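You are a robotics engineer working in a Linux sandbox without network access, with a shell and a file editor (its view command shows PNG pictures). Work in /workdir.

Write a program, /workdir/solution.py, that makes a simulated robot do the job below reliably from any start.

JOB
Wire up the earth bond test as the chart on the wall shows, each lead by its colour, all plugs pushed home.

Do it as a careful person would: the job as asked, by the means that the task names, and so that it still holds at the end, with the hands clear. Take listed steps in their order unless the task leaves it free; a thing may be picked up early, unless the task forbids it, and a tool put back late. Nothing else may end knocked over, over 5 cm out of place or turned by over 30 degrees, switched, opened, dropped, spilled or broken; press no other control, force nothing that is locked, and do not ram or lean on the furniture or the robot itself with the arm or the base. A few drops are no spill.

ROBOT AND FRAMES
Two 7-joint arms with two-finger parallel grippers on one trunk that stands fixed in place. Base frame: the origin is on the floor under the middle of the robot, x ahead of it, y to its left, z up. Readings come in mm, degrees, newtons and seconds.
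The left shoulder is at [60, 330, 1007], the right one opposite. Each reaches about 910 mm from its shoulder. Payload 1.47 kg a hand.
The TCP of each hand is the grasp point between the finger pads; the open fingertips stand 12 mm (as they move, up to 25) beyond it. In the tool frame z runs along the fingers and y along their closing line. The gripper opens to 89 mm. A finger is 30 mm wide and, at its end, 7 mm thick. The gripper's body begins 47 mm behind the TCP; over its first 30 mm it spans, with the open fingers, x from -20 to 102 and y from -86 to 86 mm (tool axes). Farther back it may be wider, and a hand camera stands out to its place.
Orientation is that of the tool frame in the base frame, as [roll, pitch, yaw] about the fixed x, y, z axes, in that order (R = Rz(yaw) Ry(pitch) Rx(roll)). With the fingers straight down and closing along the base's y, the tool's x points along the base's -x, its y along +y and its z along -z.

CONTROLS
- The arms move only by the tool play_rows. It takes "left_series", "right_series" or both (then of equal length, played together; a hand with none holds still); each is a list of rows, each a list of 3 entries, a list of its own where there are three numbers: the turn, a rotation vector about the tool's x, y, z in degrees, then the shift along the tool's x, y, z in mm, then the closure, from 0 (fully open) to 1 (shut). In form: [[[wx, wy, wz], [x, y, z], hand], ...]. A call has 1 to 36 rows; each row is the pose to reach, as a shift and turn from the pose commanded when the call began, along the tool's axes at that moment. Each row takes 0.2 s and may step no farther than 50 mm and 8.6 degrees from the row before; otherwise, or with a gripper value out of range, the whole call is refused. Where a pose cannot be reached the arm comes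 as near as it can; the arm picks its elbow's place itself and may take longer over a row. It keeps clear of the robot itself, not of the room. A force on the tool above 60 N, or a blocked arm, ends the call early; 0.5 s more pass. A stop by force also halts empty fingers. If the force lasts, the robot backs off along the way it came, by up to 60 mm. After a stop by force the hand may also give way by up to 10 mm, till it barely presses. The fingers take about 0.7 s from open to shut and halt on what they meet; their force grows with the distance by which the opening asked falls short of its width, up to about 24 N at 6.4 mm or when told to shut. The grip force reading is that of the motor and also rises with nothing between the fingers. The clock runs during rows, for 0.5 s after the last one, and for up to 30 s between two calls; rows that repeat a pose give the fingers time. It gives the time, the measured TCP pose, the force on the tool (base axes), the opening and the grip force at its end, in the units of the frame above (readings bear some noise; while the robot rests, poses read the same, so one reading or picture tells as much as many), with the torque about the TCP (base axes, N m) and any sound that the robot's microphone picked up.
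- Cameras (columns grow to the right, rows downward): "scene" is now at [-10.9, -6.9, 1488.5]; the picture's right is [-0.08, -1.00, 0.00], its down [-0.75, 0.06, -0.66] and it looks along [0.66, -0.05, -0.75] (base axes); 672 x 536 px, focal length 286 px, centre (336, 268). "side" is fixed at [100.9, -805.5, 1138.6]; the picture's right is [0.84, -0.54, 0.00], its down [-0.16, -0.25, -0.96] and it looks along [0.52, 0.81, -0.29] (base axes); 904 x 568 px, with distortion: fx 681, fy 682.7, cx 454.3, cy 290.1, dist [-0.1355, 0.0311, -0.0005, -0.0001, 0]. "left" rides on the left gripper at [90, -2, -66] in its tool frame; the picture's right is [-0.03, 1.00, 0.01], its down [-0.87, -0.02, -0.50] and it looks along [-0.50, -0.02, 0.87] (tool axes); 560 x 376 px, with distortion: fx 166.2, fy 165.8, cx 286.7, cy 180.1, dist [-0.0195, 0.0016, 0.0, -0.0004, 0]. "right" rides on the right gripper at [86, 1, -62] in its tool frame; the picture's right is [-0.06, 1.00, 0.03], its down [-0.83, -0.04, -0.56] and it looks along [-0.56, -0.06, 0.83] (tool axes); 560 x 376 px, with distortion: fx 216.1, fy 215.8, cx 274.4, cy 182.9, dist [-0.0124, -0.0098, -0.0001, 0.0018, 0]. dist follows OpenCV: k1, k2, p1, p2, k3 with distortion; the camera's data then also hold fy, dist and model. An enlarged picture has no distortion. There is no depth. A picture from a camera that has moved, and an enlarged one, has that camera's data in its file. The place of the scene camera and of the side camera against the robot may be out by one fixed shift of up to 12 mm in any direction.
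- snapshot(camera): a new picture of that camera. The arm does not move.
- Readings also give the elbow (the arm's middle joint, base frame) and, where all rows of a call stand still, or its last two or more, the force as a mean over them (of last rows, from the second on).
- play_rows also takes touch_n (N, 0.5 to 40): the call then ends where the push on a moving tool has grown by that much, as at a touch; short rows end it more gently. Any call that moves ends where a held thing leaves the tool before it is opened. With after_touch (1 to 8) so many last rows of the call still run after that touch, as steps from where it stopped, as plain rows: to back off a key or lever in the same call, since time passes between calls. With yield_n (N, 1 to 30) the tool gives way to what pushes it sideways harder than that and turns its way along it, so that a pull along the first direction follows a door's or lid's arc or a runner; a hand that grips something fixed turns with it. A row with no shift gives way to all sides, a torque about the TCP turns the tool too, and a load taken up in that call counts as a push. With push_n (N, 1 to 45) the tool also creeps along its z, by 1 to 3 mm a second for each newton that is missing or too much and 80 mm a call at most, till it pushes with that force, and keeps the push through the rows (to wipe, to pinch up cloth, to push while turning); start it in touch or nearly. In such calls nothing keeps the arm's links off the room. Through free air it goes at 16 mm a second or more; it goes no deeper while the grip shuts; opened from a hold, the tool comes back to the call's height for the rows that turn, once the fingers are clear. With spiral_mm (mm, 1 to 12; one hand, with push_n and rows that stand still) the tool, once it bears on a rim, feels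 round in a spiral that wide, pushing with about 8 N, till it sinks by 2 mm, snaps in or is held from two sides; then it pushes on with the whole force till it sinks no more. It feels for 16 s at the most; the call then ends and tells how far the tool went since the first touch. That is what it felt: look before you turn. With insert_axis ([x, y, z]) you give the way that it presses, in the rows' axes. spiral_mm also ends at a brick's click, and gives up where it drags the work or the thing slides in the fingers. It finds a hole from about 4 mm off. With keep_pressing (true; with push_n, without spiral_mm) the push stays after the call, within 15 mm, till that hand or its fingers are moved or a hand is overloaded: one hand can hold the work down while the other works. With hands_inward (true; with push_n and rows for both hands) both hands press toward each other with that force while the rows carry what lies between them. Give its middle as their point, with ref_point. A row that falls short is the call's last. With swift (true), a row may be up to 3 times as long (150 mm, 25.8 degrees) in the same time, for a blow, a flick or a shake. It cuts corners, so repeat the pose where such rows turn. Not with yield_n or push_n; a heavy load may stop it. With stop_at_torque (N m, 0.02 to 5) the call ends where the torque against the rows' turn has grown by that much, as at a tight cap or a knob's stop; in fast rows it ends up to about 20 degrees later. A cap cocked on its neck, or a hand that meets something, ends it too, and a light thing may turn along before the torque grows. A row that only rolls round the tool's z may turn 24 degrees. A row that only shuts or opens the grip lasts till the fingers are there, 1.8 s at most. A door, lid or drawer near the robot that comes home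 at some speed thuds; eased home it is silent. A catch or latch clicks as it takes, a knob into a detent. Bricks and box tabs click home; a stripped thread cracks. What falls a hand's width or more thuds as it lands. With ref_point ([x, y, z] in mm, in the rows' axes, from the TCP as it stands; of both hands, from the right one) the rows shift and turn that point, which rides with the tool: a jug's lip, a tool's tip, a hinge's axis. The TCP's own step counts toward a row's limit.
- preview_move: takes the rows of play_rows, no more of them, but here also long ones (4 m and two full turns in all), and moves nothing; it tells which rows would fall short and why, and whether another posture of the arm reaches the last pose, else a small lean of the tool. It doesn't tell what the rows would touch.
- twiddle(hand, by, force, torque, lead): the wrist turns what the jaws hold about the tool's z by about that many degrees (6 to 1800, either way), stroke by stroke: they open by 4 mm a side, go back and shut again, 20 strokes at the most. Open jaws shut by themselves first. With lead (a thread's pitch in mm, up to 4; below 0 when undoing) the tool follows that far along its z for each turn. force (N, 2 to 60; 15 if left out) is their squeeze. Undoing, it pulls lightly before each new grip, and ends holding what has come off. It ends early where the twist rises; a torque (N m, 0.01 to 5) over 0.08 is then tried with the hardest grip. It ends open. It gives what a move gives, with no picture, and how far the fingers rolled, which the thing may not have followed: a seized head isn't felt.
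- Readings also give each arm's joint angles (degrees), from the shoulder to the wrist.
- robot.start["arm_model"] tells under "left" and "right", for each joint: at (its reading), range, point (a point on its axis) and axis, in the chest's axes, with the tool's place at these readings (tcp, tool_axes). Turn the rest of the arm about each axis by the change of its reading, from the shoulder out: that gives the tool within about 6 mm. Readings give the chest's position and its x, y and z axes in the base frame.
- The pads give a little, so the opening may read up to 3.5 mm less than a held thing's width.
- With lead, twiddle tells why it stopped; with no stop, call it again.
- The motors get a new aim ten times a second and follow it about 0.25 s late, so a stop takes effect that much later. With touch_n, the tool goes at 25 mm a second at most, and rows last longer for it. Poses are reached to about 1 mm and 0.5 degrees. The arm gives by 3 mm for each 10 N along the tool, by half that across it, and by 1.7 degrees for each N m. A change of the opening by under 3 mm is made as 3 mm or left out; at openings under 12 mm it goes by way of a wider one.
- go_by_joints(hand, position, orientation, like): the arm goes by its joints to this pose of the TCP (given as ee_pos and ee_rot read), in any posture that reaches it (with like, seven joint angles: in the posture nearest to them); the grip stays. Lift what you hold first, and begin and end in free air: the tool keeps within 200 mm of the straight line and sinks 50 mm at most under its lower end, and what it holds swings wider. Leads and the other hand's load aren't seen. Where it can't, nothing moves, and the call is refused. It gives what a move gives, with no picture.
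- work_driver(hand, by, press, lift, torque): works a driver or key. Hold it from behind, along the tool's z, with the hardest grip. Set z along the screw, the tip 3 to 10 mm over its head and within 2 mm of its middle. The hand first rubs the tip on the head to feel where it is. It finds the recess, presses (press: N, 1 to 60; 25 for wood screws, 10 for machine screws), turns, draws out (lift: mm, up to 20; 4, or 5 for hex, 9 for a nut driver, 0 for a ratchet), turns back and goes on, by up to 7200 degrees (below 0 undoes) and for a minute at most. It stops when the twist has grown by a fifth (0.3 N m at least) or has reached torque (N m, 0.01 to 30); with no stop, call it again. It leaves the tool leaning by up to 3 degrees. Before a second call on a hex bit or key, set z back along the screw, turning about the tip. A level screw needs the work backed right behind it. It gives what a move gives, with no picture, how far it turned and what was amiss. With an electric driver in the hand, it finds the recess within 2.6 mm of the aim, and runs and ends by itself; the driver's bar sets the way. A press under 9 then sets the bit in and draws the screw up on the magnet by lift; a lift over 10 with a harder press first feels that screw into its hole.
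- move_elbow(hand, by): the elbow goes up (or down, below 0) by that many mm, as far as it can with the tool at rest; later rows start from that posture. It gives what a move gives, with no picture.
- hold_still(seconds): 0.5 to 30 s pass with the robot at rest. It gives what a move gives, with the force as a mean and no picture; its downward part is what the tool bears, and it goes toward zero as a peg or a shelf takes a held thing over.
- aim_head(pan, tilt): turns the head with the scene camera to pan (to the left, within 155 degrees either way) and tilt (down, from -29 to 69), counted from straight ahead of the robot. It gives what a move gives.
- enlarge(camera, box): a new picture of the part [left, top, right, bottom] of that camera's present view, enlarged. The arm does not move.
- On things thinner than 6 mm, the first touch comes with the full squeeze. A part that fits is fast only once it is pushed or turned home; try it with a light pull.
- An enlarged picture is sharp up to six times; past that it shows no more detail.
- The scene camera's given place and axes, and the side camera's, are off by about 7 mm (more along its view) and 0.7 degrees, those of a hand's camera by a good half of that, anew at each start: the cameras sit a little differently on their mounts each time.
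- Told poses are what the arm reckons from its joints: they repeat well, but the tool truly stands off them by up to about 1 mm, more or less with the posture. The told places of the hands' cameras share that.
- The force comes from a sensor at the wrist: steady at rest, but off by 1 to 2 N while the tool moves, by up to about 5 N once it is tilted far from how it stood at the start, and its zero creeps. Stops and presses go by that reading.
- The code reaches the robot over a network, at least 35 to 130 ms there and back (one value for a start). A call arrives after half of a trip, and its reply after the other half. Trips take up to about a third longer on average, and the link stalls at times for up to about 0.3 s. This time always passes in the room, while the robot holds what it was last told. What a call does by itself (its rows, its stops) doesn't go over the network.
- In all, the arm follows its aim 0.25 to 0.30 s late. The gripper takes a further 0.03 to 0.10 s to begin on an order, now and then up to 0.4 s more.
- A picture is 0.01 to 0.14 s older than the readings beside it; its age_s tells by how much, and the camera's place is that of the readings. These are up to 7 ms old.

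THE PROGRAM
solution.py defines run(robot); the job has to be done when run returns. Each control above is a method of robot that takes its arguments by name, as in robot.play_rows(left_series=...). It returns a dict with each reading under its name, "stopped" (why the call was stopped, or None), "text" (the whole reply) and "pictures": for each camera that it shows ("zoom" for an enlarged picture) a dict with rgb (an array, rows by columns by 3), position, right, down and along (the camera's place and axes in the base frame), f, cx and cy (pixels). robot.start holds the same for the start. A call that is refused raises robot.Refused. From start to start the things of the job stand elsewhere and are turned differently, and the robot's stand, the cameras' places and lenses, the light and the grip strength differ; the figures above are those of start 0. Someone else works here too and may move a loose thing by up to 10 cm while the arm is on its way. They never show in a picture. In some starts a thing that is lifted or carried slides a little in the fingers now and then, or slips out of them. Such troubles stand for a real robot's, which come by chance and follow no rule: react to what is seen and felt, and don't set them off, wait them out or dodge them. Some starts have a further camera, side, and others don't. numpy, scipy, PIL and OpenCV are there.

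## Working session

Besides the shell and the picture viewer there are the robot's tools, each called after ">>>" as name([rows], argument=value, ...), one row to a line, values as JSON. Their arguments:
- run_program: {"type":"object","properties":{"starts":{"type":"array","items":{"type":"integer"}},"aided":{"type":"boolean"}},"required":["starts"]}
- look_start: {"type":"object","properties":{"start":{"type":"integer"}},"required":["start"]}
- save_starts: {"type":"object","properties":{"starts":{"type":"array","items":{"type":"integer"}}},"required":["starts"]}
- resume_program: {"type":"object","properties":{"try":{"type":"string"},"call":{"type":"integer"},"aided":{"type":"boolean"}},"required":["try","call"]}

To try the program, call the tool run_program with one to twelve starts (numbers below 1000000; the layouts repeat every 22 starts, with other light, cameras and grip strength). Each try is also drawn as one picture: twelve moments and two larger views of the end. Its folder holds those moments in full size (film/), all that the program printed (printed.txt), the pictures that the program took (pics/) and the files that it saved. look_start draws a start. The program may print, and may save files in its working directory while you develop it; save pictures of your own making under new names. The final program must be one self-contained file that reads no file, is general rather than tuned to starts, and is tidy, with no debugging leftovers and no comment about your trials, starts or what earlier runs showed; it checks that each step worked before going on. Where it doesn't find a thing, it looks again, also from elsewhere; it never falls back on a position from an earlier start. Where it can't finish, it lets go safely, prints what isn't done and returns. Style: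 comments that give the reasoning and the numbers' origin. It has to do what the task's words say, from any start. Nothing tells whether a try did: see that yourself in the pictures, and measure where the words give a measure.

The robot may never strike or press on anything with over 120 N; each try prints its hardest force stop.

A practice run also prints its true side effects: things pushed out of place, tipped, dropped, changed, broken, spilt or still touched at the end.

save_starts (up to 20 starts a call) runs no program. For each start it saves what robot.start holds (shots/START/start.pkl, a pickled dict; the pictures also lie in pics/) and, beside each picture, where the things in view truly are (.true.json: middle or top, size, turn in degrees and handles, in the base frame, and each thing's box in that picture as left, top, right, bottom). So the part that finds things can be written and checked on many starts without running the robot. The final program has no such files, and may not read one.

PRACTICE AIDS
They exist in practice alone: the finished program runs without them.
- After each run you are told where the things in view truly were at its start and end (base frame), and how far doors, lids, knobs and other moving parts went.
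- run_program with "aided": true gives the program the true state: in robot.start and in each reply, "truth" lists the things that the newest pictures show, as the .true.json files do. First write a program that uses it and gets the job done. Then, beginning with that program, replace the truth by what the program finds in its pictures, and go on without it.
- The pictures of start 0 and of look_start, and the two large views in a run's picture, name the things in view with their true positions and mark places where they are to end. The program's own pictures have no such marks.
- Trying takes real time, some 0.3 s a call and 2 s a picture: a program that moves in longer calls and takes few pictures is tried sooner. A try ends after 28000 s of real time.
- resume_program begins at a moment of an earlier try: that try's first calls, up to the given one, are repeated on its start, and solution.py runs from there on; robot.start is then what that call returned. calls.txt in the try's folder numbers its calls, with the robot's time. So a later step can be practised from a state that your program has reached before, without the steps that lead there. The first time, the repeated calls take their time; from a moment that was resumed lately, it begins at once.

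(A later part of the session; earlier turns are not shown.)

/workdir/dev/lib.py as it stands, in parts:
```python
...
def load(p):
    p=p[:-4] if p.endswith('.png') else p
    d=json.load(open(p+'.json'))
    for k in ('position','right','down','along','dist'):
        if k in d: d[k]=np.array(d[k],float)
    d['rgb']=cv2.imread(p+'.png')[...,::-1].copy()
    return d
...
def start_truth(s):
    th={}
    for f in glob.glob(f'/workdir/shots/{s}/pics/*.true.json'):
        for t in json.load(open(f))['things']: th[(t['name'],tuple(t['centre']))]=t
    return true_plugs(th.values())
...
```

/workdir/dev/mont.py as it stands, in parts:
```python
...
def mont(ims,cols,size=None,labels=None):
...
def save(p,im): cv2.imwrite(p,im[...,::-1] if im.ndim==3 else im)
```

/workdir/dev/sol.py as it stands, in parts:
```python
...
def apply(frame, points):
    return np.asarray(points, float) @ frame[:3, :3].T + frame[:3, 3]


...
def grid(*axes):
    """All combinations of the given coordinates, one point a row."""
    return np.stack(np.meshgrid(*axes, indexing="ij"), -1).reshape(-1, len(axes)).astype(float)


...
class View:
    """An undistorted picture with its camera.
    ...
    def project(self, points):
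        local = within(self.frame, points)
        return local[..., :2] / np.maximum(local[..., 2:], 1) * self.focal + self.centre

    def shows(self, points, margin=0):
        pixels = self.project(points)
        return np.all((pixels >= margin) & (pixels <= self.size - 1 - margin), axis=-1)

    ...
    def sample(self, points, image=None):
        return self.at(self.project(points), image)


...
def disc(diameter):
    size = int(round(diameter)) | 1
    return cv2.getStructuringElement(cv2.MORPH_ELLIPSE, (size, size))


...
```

View /workdir/start0/pics/000_scene.png

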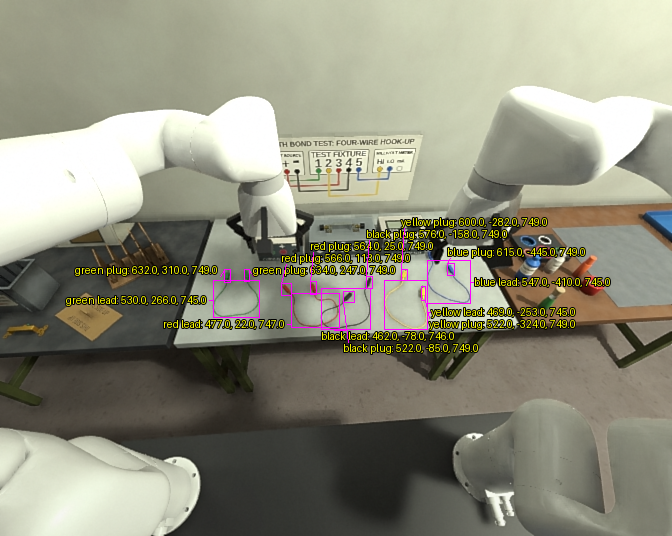

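View /workdir/view/a.png

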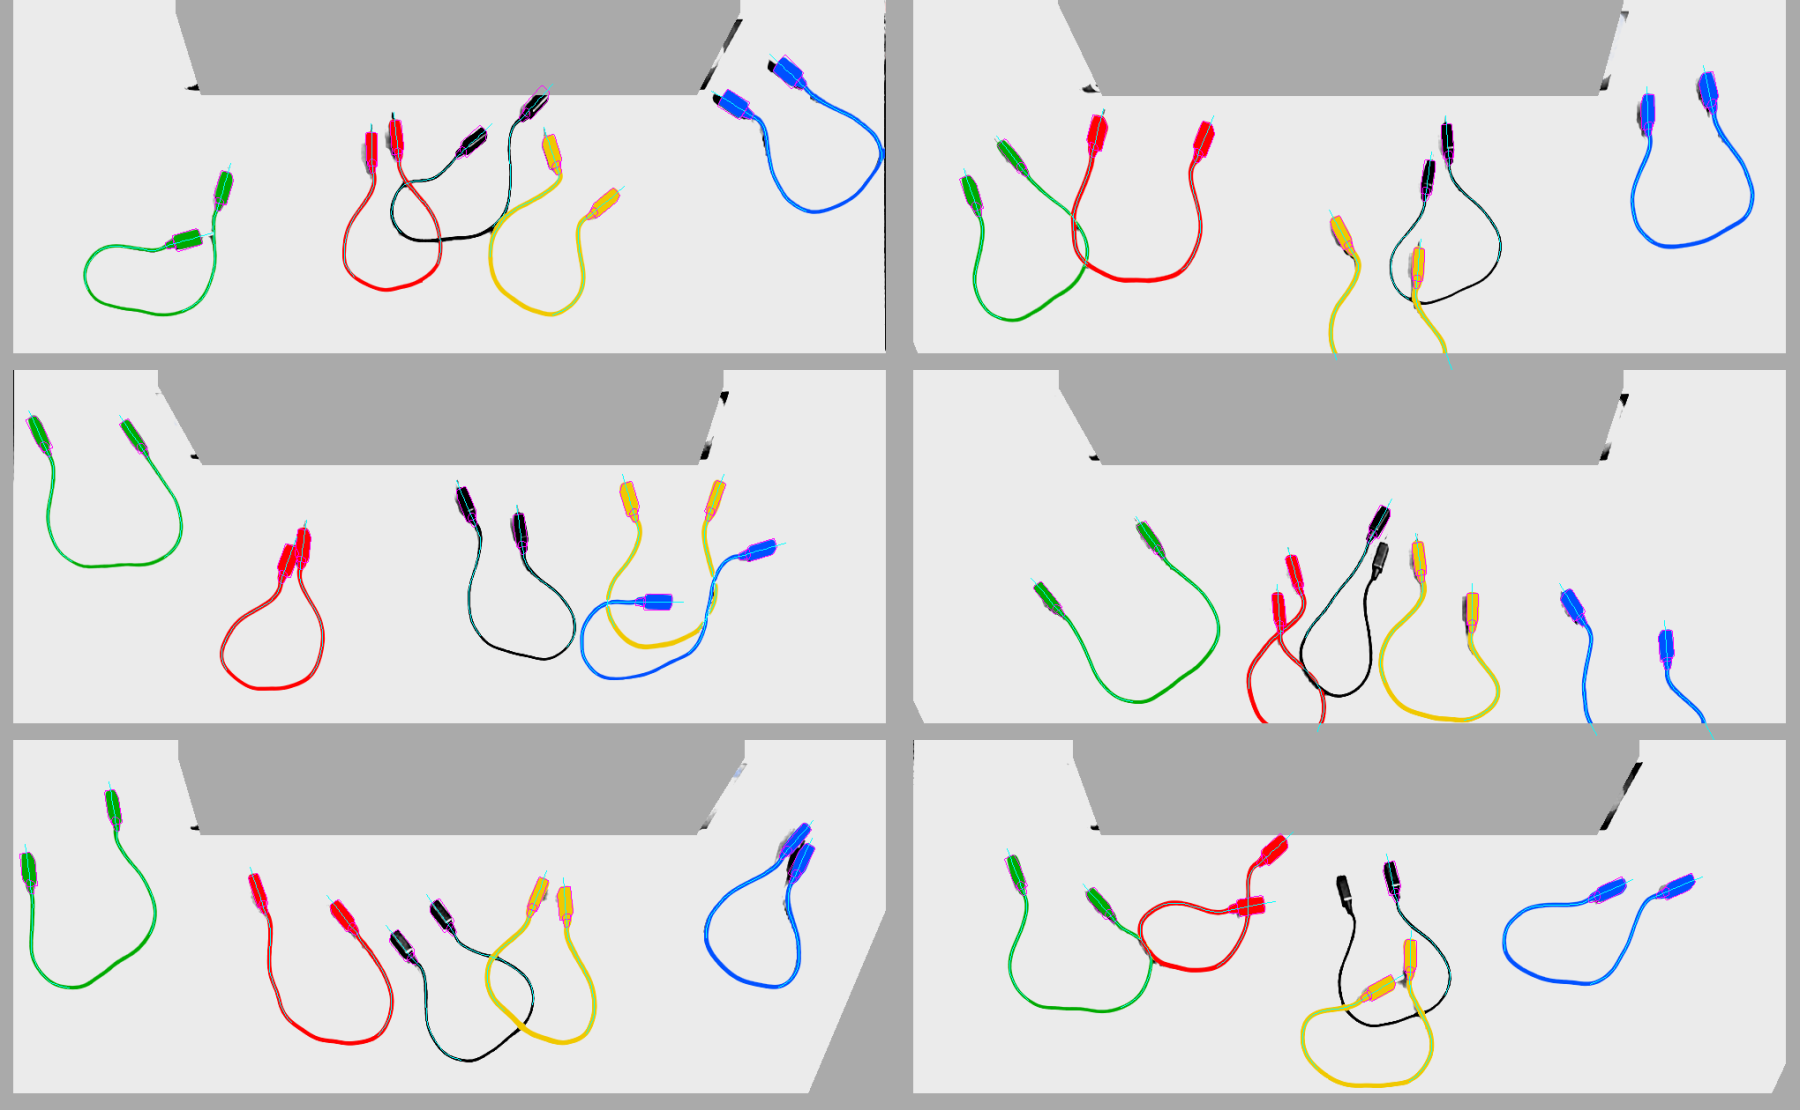

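```bash
cd /workdir && ls runs/005_start0 runs/005_start0/pics runs/006_start0 runs/006_start0/pics runs/007_start3/pics; cat dev/mont.py dev/show.py; cat runs/006_start0/printed.txt | cut -c1-260 | tail -45
```

```text
runs/005_start0:
calls.txt
film
film.png
pics
printed.txt
solution.py

runs/005_start0/pics:
000_left.json
000_left.png
000_right.json
000_right.png
000_scene.json
000_scene.png
000_side.json
000_side.png
002_side.json
002_side.png
005_zoom.json
005_zoom.png
009_zoom.json
009_zoom.png
012_zoom.json
012_zoom.png
014_zoom.json
014_zoom.png
015_zoom.json
015_zoom.png
018_zoom.json
018_zoom.png
020_zoom.json
020_zoom.png
021_zoom.json
021_zoom.png
026_zoom.json
026_zoom.png
027_zoom.json
027_zoom.png
028_side.json
028_side.png
030_zoom.json
030_zoom.png
035_zoom.json
035_zoom.png
037_zoom.json
037_zoom.png
040_zoom.json
040_zoom.png
041_zoom.json
041_zoom.png
043_zoom.json
043_zoom.png
046_zoom.json
046_zoom.png
047_zoom.json
047_zoom.png
051_zoom.json
051_zoom.png
052_zoom.json
052_zoom.png
053_side.json
053_side.png

runs/006_start0:
calls.txt
film
film.png
pics
printed.txt
solution.py

runs/006_start0/pics:
000_left.json
000_left.png
000_right.json
000_right.png
000_scene.json
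000_scene.png
000_side.json
000_side.png
002_side.json
002_side.png
031_zoom.json
031_zoom.png
036_zoom.json
036_zoom.png
037_side.json
037_side.png
066_zoom.json
066_zoom.png
071_zoom.json
071_zoom.png

runs/007_start3/pics:
000_left.json
000_left.png
000_right.json
000_right.png
000_scene.json
000_scene.png
000_side.json
000_side.png
006_scene.json
006_scene.png
007_zoom.json
007_zoom.png
008_zoom.json
008_zoom.png
009_zoom.json
009_zoom.png
import cv2,numpy as np
def mont(ims,cols,size=None,labels=None):
    out=[]
    for i,im in enumerate(ims):
        if size: im=cv2.resize(im,size,interpolation=cv2.INTER_AREA if im.shape[1]>size[0] else cv2.INTER_CUBIC)
        im=im.copy()
        if labels: cv2.putText(im,str(labels[i]),(4,18),0,0.6,(255,0,255),2)
        out.append(im)
    while len(out)%cols: out.append(np.zeros_like(out[0]))
    return np.vstack([np.hstack(out[i:i+cols]) for i in range(0,len(out),cols)])
def save(p,im): cv2.imwrite(p,im[...,::-1] if im.ndim==3 else im)
import sys,cv2,numpy as np
sys.path.insert(0,'/workdir/dev')
from mont import *
out=sys.argv[1];cols=int(sys.argv[2]);w,h=map(int,sys.argv[3].split('x'))
ims=[]
for f in sys.argv[4:]:
    im=cv2.imread(f)[...,::-1]
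    s=min(w/im.shape[1],h/im.shape[0])
    im=cv2.resize(im,None,fx=s,fy=s,interpolation=cv2.INTER_AREA if s<1 else cv2.INTER_CUBIC)
    c=np.zeros((h,w,3),np.uint8);c[:im.shape[0],:im.shape[1]]=im[:h,:w];ims.append(c)
save(out,mont(ims,cols,None,[f.split('/')[-1][:-4] for f in sys.argv[4:]]))
-15.0 [-14.59   0.     0.16] [-0.2 -0.1 -0. ] [-0.1  0.2 -0.1] [-0.03, -0.02, -0.02] ([664.0, -247.0, 786.0], -90.0, 90) []
-13.5 [-12.89  -0.1    0.46] [-0.2 -0.1 -0. ] [-0.2  0.1 -0.3] [-0.01, -0.02, 0.0] ([666.0, -247.0, 786.0], -90.0, 90) []
-12.0 [-11.79  -0.3    0.26] [-0.2 -0.1 -0. ] [ 0.1  0.2 -0.3] [-0.03, 0.01, -0.02] ([667.0, -247.0, 786.0], -90.0, 90) []
-10.5 [-10.79  -0.1    0.36] [-0.2 -0.1 -0. ] [-1.1  0.2 -0.3] [0.0, -0.02, -0.01] ([668.0, -247.0, 786.0], -90.0, 90) []
-9.0 [-9.79 -0.2   0.36] [-0.2 -0.   0. ] [-3.7 -0.1  1. ] [0.0, -0.01, 0.0] ([669.0, -247.0, 786.0], -90.0, 90) []
-7.5 [-8.99 -0.2   0.16] [-0.1  0.1  0. ] [-6.  -0.3  1.7] [0.0, 0.03, 0.0] ([670.0, -247.0, 786.0], -90.0, 90) []
-6.0 [-7.49 -0.2   0.46] [-0.1  0.1  0. ] [-5.7 -0.3  1.7] [0.01, 0.0, -0.01] ([671.0, -247.0, 786.0], -90.0, 90) []
-4.5 [-6.09 -0.3   0.46] [-0.1  0.1  0. ] [-5.7 -0.1  2. ] [-0.04, 0.04, -0.03] ([673.0, -247.0, 786.0], -90.0, 90) []
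-3.0 [-5.09 -0.3   0.36] [-0.1  0.2  0. ] [-8.2 -0.7  3.2] [0.02, 0.02, -0.02] ([673.0, -247.0, 786.0], -90.0, 90) []
-1.5 [-4.59 -0.2   0.36] [-0.1  0.3  0.1] [-10.1  -1.    4. ] [-0.06, 0.06, -0.05] ([674.0, -247.0, 786.0], -90.0, 90) []
0.0 [-4.09 -0.3   0.56] [-0.1  0.5  0.1] [-12.3  -1.3   4.5] [-0.06, 0.1, -0.05] ([675.0, -247.0, 786.0], -90.0, 90) []
1.5 [-3.39 -0.2   0.76] [0.  0.6 0.1] [-14.8  -1.3   5.1] [-0.08, 0.12, -0.05] ([675.0, -247.0, 786.0], -90.0, 90) []
3.0 [-2.29  0.    0.66] [0.  0.6 0.1] [-15.8  -1.4   6.1] [-0.07, 0.14, -0.07] ([676.0, -247.0, 786.0], -90.0, 90) []
4.5 [-1.19 -0.1   0.56] [0.  0.6 0.1] [-16.   -1.5   5.9] [-0.05, 0.13, -0.06] ([677.0, -247.0, 786.0], -90.0, 90) []
6.0 [ 0.91 -0.2   0.56] [0.  0.6 0.1] [-16.   -1.3   5.9] [-0.09, 0.16, -0.06] ([680.0, -247.0, 786.0], -90.0, 90) ['heard: snap']
7.5 [ 1.01 -0.1   0.56] [0.  0.7 0.2] [-18.5  -1.6   7. ] [-0.06, 0.18, -0.11] ([680.0, -247.0, 786.0], -90.0, 90) []
9.0 [ 1.11 -0.1   0.56] [0.  0.7 0.2] [-21.9  -1.8   8.1] [-0.08, 0.07, -0.11] ([680.0, -247.0, 786.0], -90.0, 90) []
10.5 [ 1.21 -0.1   0.56] [0.  0.9 0.1] [-26.2  -2.   10. ] [-0.09, 0.13, -0.1] ([680.0, -247.0, 786.0], -90.0, 90) []
[-3.   0.2  0.6]
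[([680.0, -247.0, 786.0], -90.0, 90), ([528.0, -329.0, 749.0], -129.0, 90)]
-15.0 [-14.28  -0.6    0.98] [ 0.2 -0.  -0.1] [-0.2  0.1  0. ] [-0.03, -0.02, -0.01] ([666.0, -43.0, 786.0], -90.0, 90) []
-13.5 [-13.18  -0.6    0.78] [ 0.2 -0.  -0.1] [-0.2  0.1  0. ] [-0.04, -0.04, 0.0] ([667.0, -43.0, 786.0], -90.0, 90) []
-12.0 [-11.88   0.1    0.58] [ 0.2 -0.  -0.1] [-0.3  0.3 -0.1] [-0.07, -0.05, -0.01] ([668.0, -42.0, 786.0], -90.0, 90) []
-10.5 [-10.38   0.3    0.68] [ 0.2  0.1 -0.1] [-1.5  0.1  0.3] [-0.05, 0.04, 0.0] ([669.0, -42.0, 786.0], -90.0, 90) []
-9.0 [-9.98  0.3   0.68] [ 0.2  0.1 -0.1] [-3.1 -0.2  0.6] [-0.07, 0.04, -0.02] ([670.0, -42.0, 786.0], -90.0, 90) []
-7.5 [-9.58  0.3   0.78] [ 0.3  0.2 -0.1] [-5.7 -0.9  1.6] [-0.07, 0.03, -0.05] ([671.0, -42.0, 786.0], -90.0, 90) []
-6.0 [-9.08  0.3   0.78] [ 0.3  0.3 -0.1] [-6.8 -1.3  2.4] [-0.06, 0.11, -0.06] ([671.0, -42.0, 786.0], -90.0, 90) []
-4.5 [-6.88 -0.1   0.78] [ 0.3  0.2 -0.1] [-6.2 -1.6  1.8] [-0.03, 0.08, -0.03] ([673.0, -42.0, 786.0], -90.0, 90) []
-3.0 [-5.58  0.1   0.78] [ 0.3  0.3 -0.1] [-7.1 -1.4  1.6] [-0.07, 0.08, -0.06] ([674.0, -42.0, 786.0], -90.0, 90) []
-1.5 [-5.18  0.3   0.78] [ 0.3  0.3 -0.1] [-9.7 -2.2  3.3] [-0.09, 0.07, -0.1] ([675.0, -42.0, 786.0], -90.0, 90) []
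0.0 [-4.58  0.1   0.68] [ 0.4  0.4 -0.1] [-12.3  -2.8   4.7] [-0.1, 0.08, -0.12] ([675.0, -42.0, 786.0], -90.0, 90) []
1.5 [-4.08  0.2   0.68] [ 0.4  0.5 -0. ] [-14.4  -3.4   5.6] [-0.12, 0.12, -0.15] ([676.0, -42.0, 786.0], -90.0, 89) []
3.0 [-3.48  0.5   1.08] [ 0.5  0.6 -0. ] [-16.7  -4.1   6.5] [-0.14, 0.11, -0.17] ([676.0, -42.0, 786.0], -90.0, 89) []
4.5 [-1.88  0.1   1.08] [ 0.5  0.6 -0. ] [-16.3  -4.1   6.7] [-0.13, 0.13, -0.17] ([678.0, -42.0, 786.0], -90.0, 89) []
6.0 [-0.58  0.3   0.98] [ 0.5  0.6 -0. ] [-16.6  -4.2   6.2] [-0.14, 0.12, -0.18] ([679.0, -42.0, 786.0], -90.0, 89) []
7.5 [0.82 0.4  1.08] [ 0.5  0.7 -0. ] [-16.3  -4.3   5.9] [-0.15, 0.15, -0.17] ([680.0, -42.0, 786.0], -90.0, 89) ['heard: snap']
9.0 [1.12 0.4  1.18] [ 0.5  0.7 -0. ] [-19.9  -5.2   7.6] [-0.18, 0.15, -0.18] ([681.0, -42.0, 786.0], -90.0, 89) []
10.5 [1.12 0.4  1.18] [ 0.6  0.7 -0.1] [-23.1  -6.    8.6] [-0.2, 0.08, -0.18] ([681.0, -42.0, 786.0], -90.0, 89) []
[-1.5 -0.6  1.4]
[([680.0, -247.0, 786.0], -90.0, 90), ([681.0, -42.0, 786.0], -90.0, 90)]
```

```bash
cd /workdir && python3 dev/show.py view/a.png 4 480x330 $(for n in 005 009 012 014 015 018 020 021 026 027 030 043; do echo runs/005_start0/pics/${n}_zoom.png; done) && grep -h -o '"f": [0-9.]*' runs/005_start0/pics/0{05,09,12,14}_zoom.json; cat runs/005_start0/solution.py | tail -50; python3 -c "
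import cv2
for n in ('005','009','012','014','015'): print(cv2.imread(f'runs/005_start0/pics/{n}_zoom.png').shape)"
```

```text
"f": 425.2
"f": 5759.4
"f": 667.8
"f": 667.8
        seq+=[A]*(rest if seq else max(rest,1))
        while seq:
            part,seq=seq[:36],seq[36:]
            rows=[]
            for T in part:
                e=np.linalg.inv(s.cmd)@T
                rows.append([Rotation.from_matrix(e[:3,:3]).as_rotvec(degrees=True).tolist(),e[:3,3].tolist(),s.closure])
            s.read(s.robot.play_rows(**{s.side+'_series':rows},**kw))
            s.cmd=part[-1].copy();s.show(tag)
            if s.r['stopped'] or 'push_n' in kw: s.cmd=s.T.copy();break
def shifted(T,d):
    T=T.copy();T[:3,3]+=d;return T
def grip_pose(sh,yaw,lean=8,back=20.5):
    a=np.radians(lean)
    return hand_pose(np.array(sh)+rot('z',yaw)@[-back-25.2*np.sin(a),0,-5.3+25.2*np.cos(a)+15*np.sin(a)],yaw,lean)
def zoom(robot,cam,P,half):
    p=robot.start['pictures'][cam];d=np.array(P)-p['position'];z=d@p['along']
    u=p['cx']+p['f']*d@p['right']/z;v=p['cy']+p['f']*d@p['down']/z;h=half*p['f']/z
    return robot.enlarge(camera=cam,box=[int(u-h),int(v-h*.63),int(u+h),int(v+h*.63)])
def plugs(r,c): return [(t['centre'],t['yaw'],t['tilt']) for t in r['truth'] if t['name']==c+' plug']
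def run(robot):
    R=Arm(robot,'right');L=Arm(robot,'left')
    L.move(hand_pose([380,480,1080],30),tag='park')
    for k,(S,err) in enumerate([([692.7,-246.9,785.7],[0,0,0]),([693.3,-42,785.8],[0,2,1.5])]):
        r=robot.snapshot(camera='side');print(plugs(r,'yellow'))
        c,yaw,_=plugs(r,'yellow')[k];yaw+=90
        G=grip_pose(c+rot('z',yaw)@[13,0,0],yaw)
        R.move(shifted(R.cmd,[0,0,60]),shifted(G,[0,0,80]),gap=30,tag='above')
        robot.enlarge(camera='right',box=[140,100,420,288])
        R.move(shifted(G,[0,0,20]),tag='above')
        R.move(G,step=4,touch_n=4,tag='down')
        R.move(gap=0,tag='shut')
        zoom(robot,'side',c,60)
        R.move(shifted(G,[0,0,50]),step=15,tag='lift')
        r=robot.enlarge(camera='right',box=[190,170,370,290]);print(plugs(r,'yellow'))
        H=grip_pose(np.add(S,err),0)
        R.move(shifted(H,[-50,0,10]),shifted(H,[-20,0,0]),step=20,rest=2,tag='front')
        r=robot.enlarge(camera='right',box=[190,170,370,290]);print(plugs(r,'yellow'))
        zoom(robot,'side',S,70)
        R.move(shifted(H,[-8,0,0]),step=1,touch_n=3,tag='touch')
        r=zoom(robot,'side',S,70);print(plugs(r,'yellow'))
        R.move(rest=5,push_n=25,spiral_mm=4,insert_axis=(R.cmd[:3,:3].T@[1,0,0]).tolist(),tag='spiral')
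        r=robot.enlarge(camera='right',box=[190,170,370,290]);print(plugs(r,'yellow'))
        zoom(robot,'side',S,70)
        R.move(shifted(R.cmd,[-4,0,0]),step=.5,touch_n=3,tag='pull')
        R.move(gap=22,tag='open')
        R.move(shifted(R.cmd,[-5,0,40]),step=15,tag='up')
        r=robot.enlarge(camera='right',box=[190,150,370,270]);print(plugs(r,'yellow'))
        zoom(robot,'side',S,70)
    robot.snapshot(camera='side')
(375, 560, 3)
(571, 904, 3)
(375, 560, 3)
(375, 560, 3)
(571, 904, 3)
```

View /workdir/view/a.png

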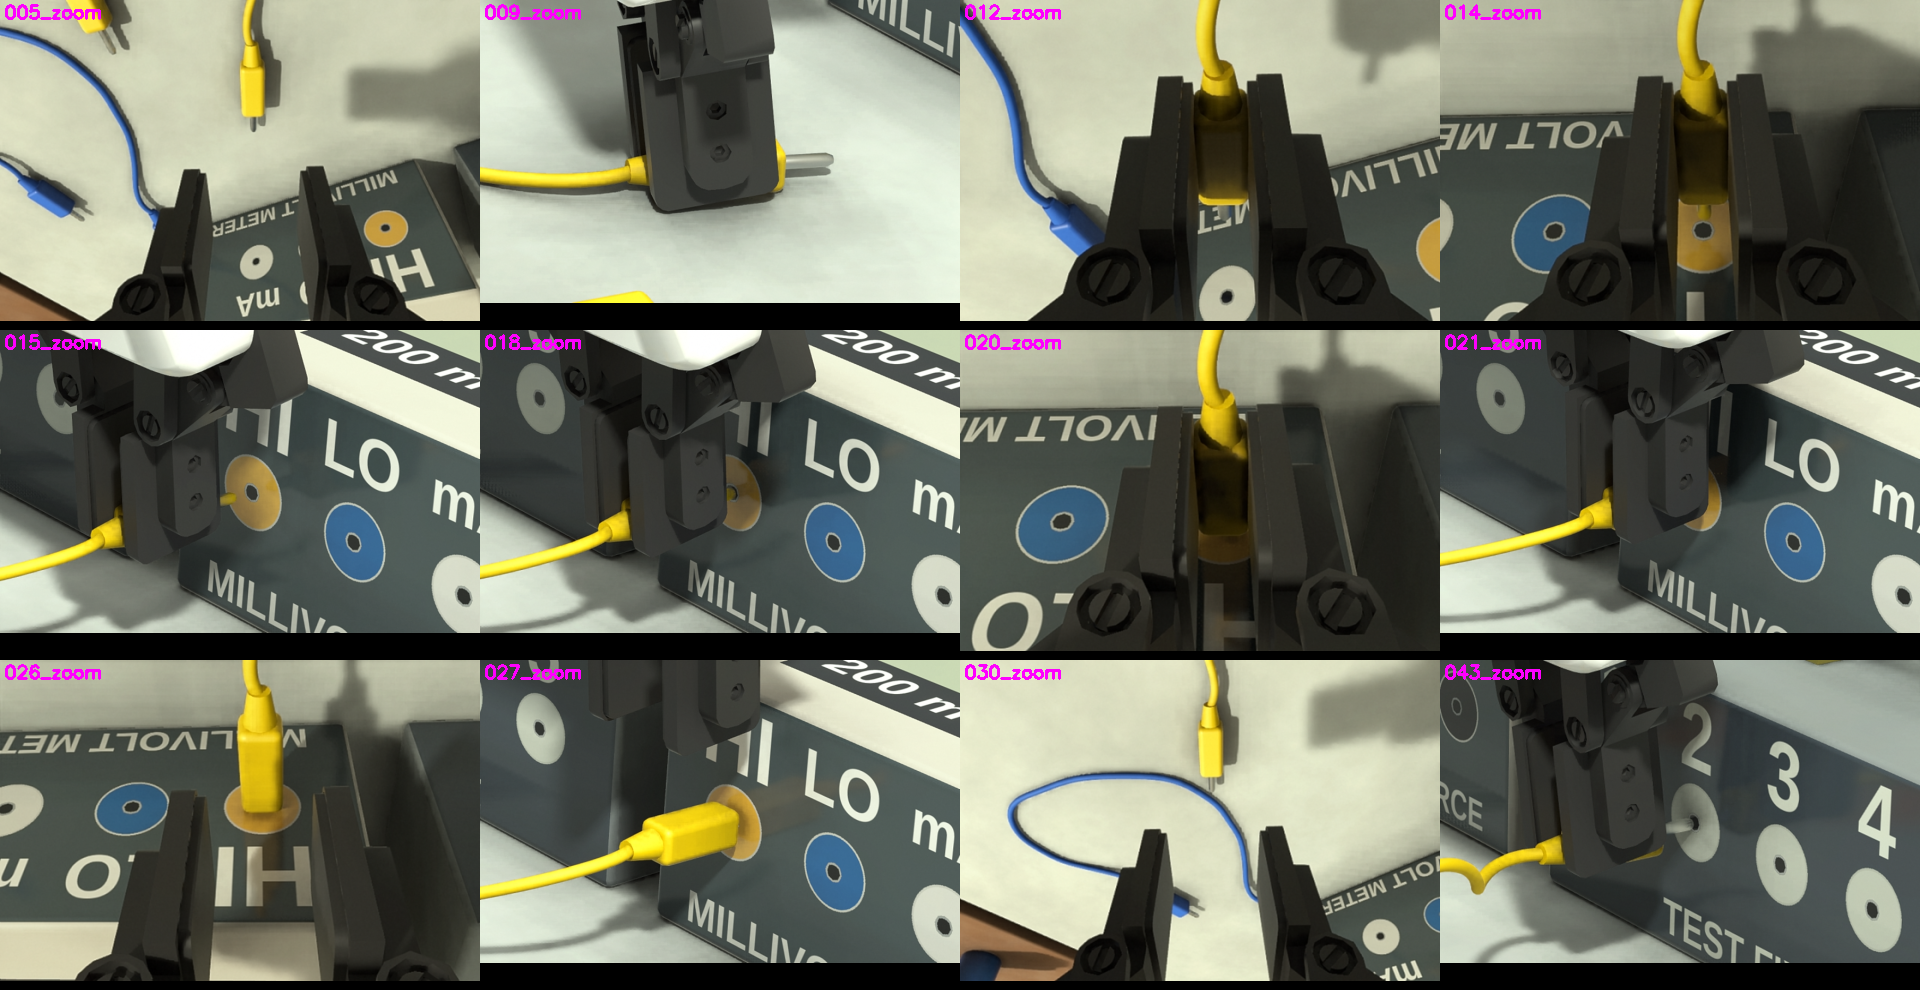

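```bash
cd /workdir && sed -n '/^def run/,$p' runs/004_start0/solution.py; sed -n '/^def run/,$p' runs/007_start3/solution.py; cat runs/007_start3/pics/006_scene.json; echo; cat runs/007_start3/pics/007_zoom.json; echo; cat > dev/t_black.py <<'E'
from lib import *
from sol import *
rows=pickle.load(open('/workdir/dev/rows.pkl','rb'));ims=[]
for d,row in rows.items():
    fs=sorted(glob.glob(d+'/pics/*.png'))[-4:]
    vs=[View(load(f)) for f in fs[1:3]]
    for c,q,y in start_truth(int(d.split('start')[1])):
        if c!='black': continue
        v=max(vs,key=lambda v:-abs(v.project(q)[0]-336))
        pts=(q+grid(np.arange(40,-70,-.5),np.arange(55,-55,-.5),[0])).reshape(220,220,3)
        ims.append(v.sample(pts).astype(np.uint8))
save('/workdir/view/a.png',mont(ims,8))
E
cd dev && python3 t_black.py
```

```text
def run(robot):
    R=Arm(robot,'right');L=Arm(robot,'left')
    L.move(hand_pose([380,480,1080],30),tag='park')
    for gap in (89,50,30,20,12.5):
        R.move(hand_pose([630,-80,775]),gap=gap,tag='above',rest=3)
        R.move(hand_pose([630,-80,745]),step=1.5,touch_n=3,tag='touch')
        R.move(shifted(R.cmd,[0,0,10]),tag='up',rest=2)
        R.cmd=R.T.copy()
        robot.enlarge(camera='right',box=[140,150,420,338])
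    R.move(hand_pose([630,-80,775],0,10),gap=20,tag='above',rest=3)
    R.move(hand_pose([630,-80,745],0,10),step=1.5,touch_n=3,tag='touch')
    R.move(shifted(R.cmd,[0,0,30]),tag='up',rest=2);R.cmd=R.T.copy()
    for p,yaw,lean,roll in [([620,-80,840],0,10,0),([620,-200,850],0,10,0),([620,-290,840],0,10,0),([620,-150,840],-30,10,0),([600,-100,860],0,35,0),([600,-100,860],0,15,25),([600,-200,860],0,15,-25),([620,50,840],10,10,0)]:
        R.move(hand_pose(p,yaw,lean,roll),gap=89,tag='view')
        R.read(robot.hold_still(seconds=0.5));R.show('  held')
        robot.enlarge(camera='right',box=[90,90,470,345])
    R.move(hand_pose([600,-400,880],0,10),tag='yawtest')
    for y in (10,20,30,40):
        R.move(hand_pose([600,-400,880],y,10),tag='yawtest')
    R.cmd=R.T.copy()
    R.read(robot.move_elbow(hand='right',by=-100));R.show('elbow')
    R.move(hand_pose([620,-300,880],0,10),tag='back')
def run(robot):
    import time
    for side,s in (('left',1),('right',-1)):
        K=Kinematics(robot.start,side)
        T=hand_pose([330,s*560,1060],s*55)
        t=time.time();q=K.posture(T);t=time.time()-t
        r=robot.go_by_joints(hand=side,position=T[:3,3].tolist(),orientation=Rotation.from_matrix(T[:3,:3]).as_euler('xyz',degrees=True).tolist(),like=q.tolist())
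        print(q.round(),r[side+'_joint angles'],r['time'],round(t,3))
    robot.aim_head(pan=3,tilt=48)
    p=robot.snapshot(camera='scene')['pictures']['scene'];k=p['f']/290
    for b in ([-200,-50,10,120],[-10,-50,200,120],[-140,-150,140,50]):
        robot.enlarge(camera='scene',box=[int(336+b[0]*k),int(268+b[1]*k),int(336+b[2]*k),int(268+b[3]*k)])
{"position": [-10.0, 4.8, 1489.7], "right": [0.0522, -0.9986, 0.0], "down": [-0.7432, -0.0388, -0.6679], "along": [0.667, 0.0349, -0.7442], "f": 292.0, "cx": 336.0, "cy": 268.0, "age_s": 0.11}
{"position": [-10.0, 4.8, 1489.7], "right": [0.0522, -0.9986, 0.0], "down": [-0.7432, -0.0389, -0.6679], "along": [0.667, 0.0349, -0.7442], "f": 915.4, "cx": 636.9, "cy": 159.9, "age_s": 0.104}
```

View /workdir/view/a.png

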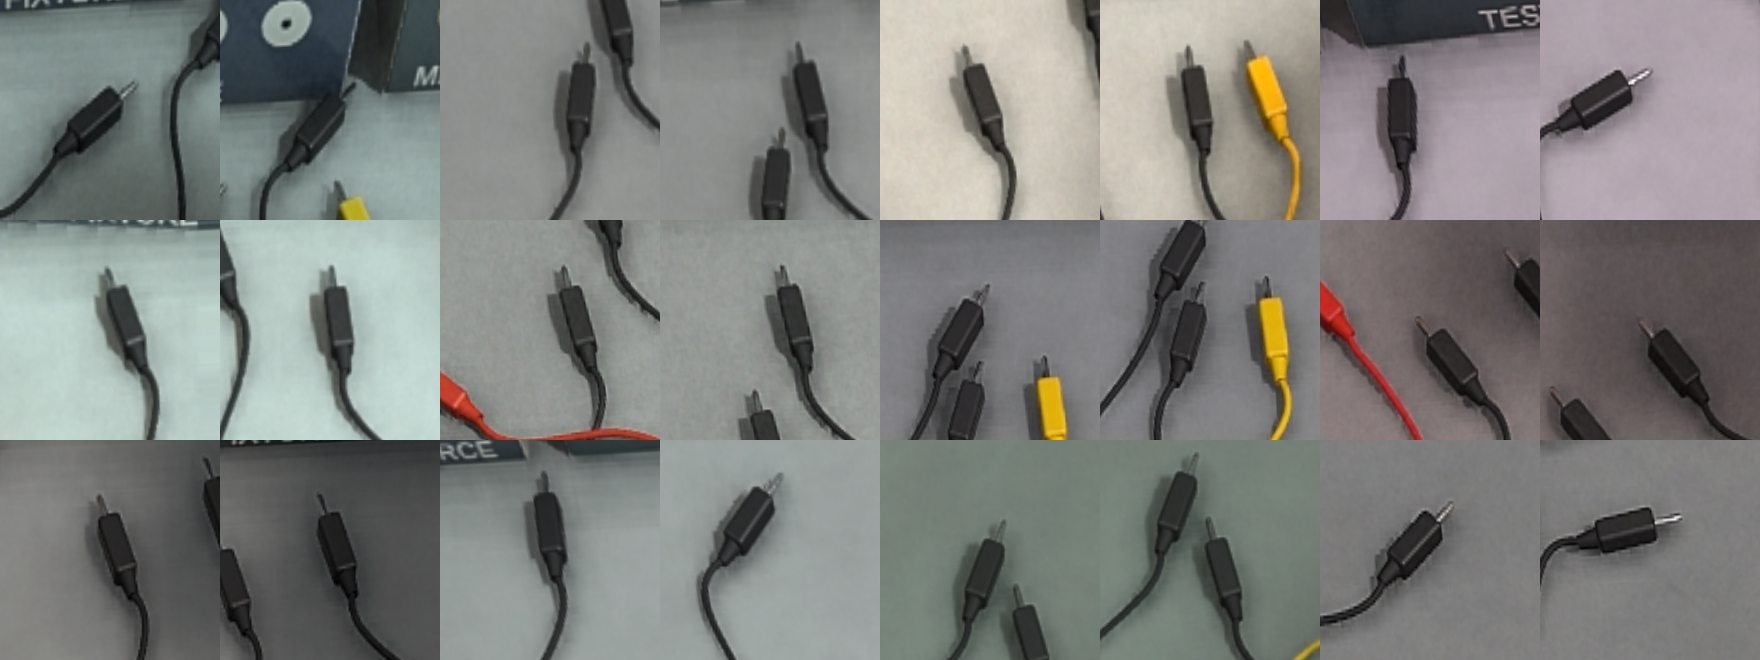

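```bash
cd /workdir && cat > dev/t_black.py <<'E'
from lib import *
from sol import *
rows=pickle.load(open('/workdir/dev/rows.pkl','rb'));ims=[]
for d,row in rows.items():
    fs=sorted(glob.glob(d+'/pics/*.png'))[-4:]
    vs=[View(load(f)) for f in fs[1:3]]
    H=0
    for v in vs:
        pts=apply(row,grid(np.arange(-295,-10,1.),np.arange(-470,470,1.),[-37])).reshape(285,-1,3)
        rgb=v.sample(pts);k=v.shows(pts)
        b=cv2.GaussianBlur(rgb/(np.median(rgb[k],0)+1),(0,0),.7);g=b.mean(2)
        viv=(b.max(2)-b.min(2))/(b.max(2)+.12)
        near=cv2.dilate((viv>.25).astype(np.uint8),disc(3))>0
        r=g/cv2.morphologyEx(g,cv2.MORPH_CLOSE,disc(36))
        H=H+np.histogram(r[k&~near],np.arange(.1,.9,.04))[0]
    print(d[-7:],' '.join(f'{h:4d}' for h in H))
print(' '*7,' '.join(f'{h:.2f}' for h in np.arange(.1,.86,.04)))
E
cd dev && python3 t_black.py
```

```text
_start1    7   15   77  336  503  614  408  327  335  491  599  689  635  685  710  955 1360 2188 3583
start10   13   16   37   97  329  829 1091  574  464  497  674  941  752  575  604  854 1191 2364 3822
start12   14   43   81  302  571  928  628  526  530  394  454  477  534  788  835  977 1347 2116 3764
start14    2   23  167  332  867  392  269  203  243  290  402  337  337  293  388  511  750 1147 2653
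start16   14   39  100  282  744  963  409  413  440  332  330  333  344  442  504  667 1160 1719 3480
_start2    2   15   24  137  341  417  816  420  368  403  400  357  434  548  621  877 1409 2161 4330
start20    0    1   17   42  227  389  598  454  597  673  532  556  697  674  646  695 1113 1716 4427
start21    0   16   73  156  292  427  316  404  475  331  341  423  589  508  726  996 1388 2181 4057
_start3    9   20   41  118  280  337  384  440  381  251  248  310  402  477  662  962 1394 2401 4068
_start4    0    4   34  201  505  727  320  221  250  270  263  344  431  450  503  786 1135 1770 3346
_start5    0    4    7   28   74  391  530  802  696  498  441  426  479  655  931 1361 1911 2724 4789
_start9    0   27  133  245  379  641  549  206  220  274  245  269  393  659  836 1092 1366 2377 4412
        0.10 0.14 0.18 0.22 0.26 0.30 0.34 0.38 0.42 0.46 0.50 0.54 0.58 0.62 0.66 0.70 0.74 0.78 0.82
```

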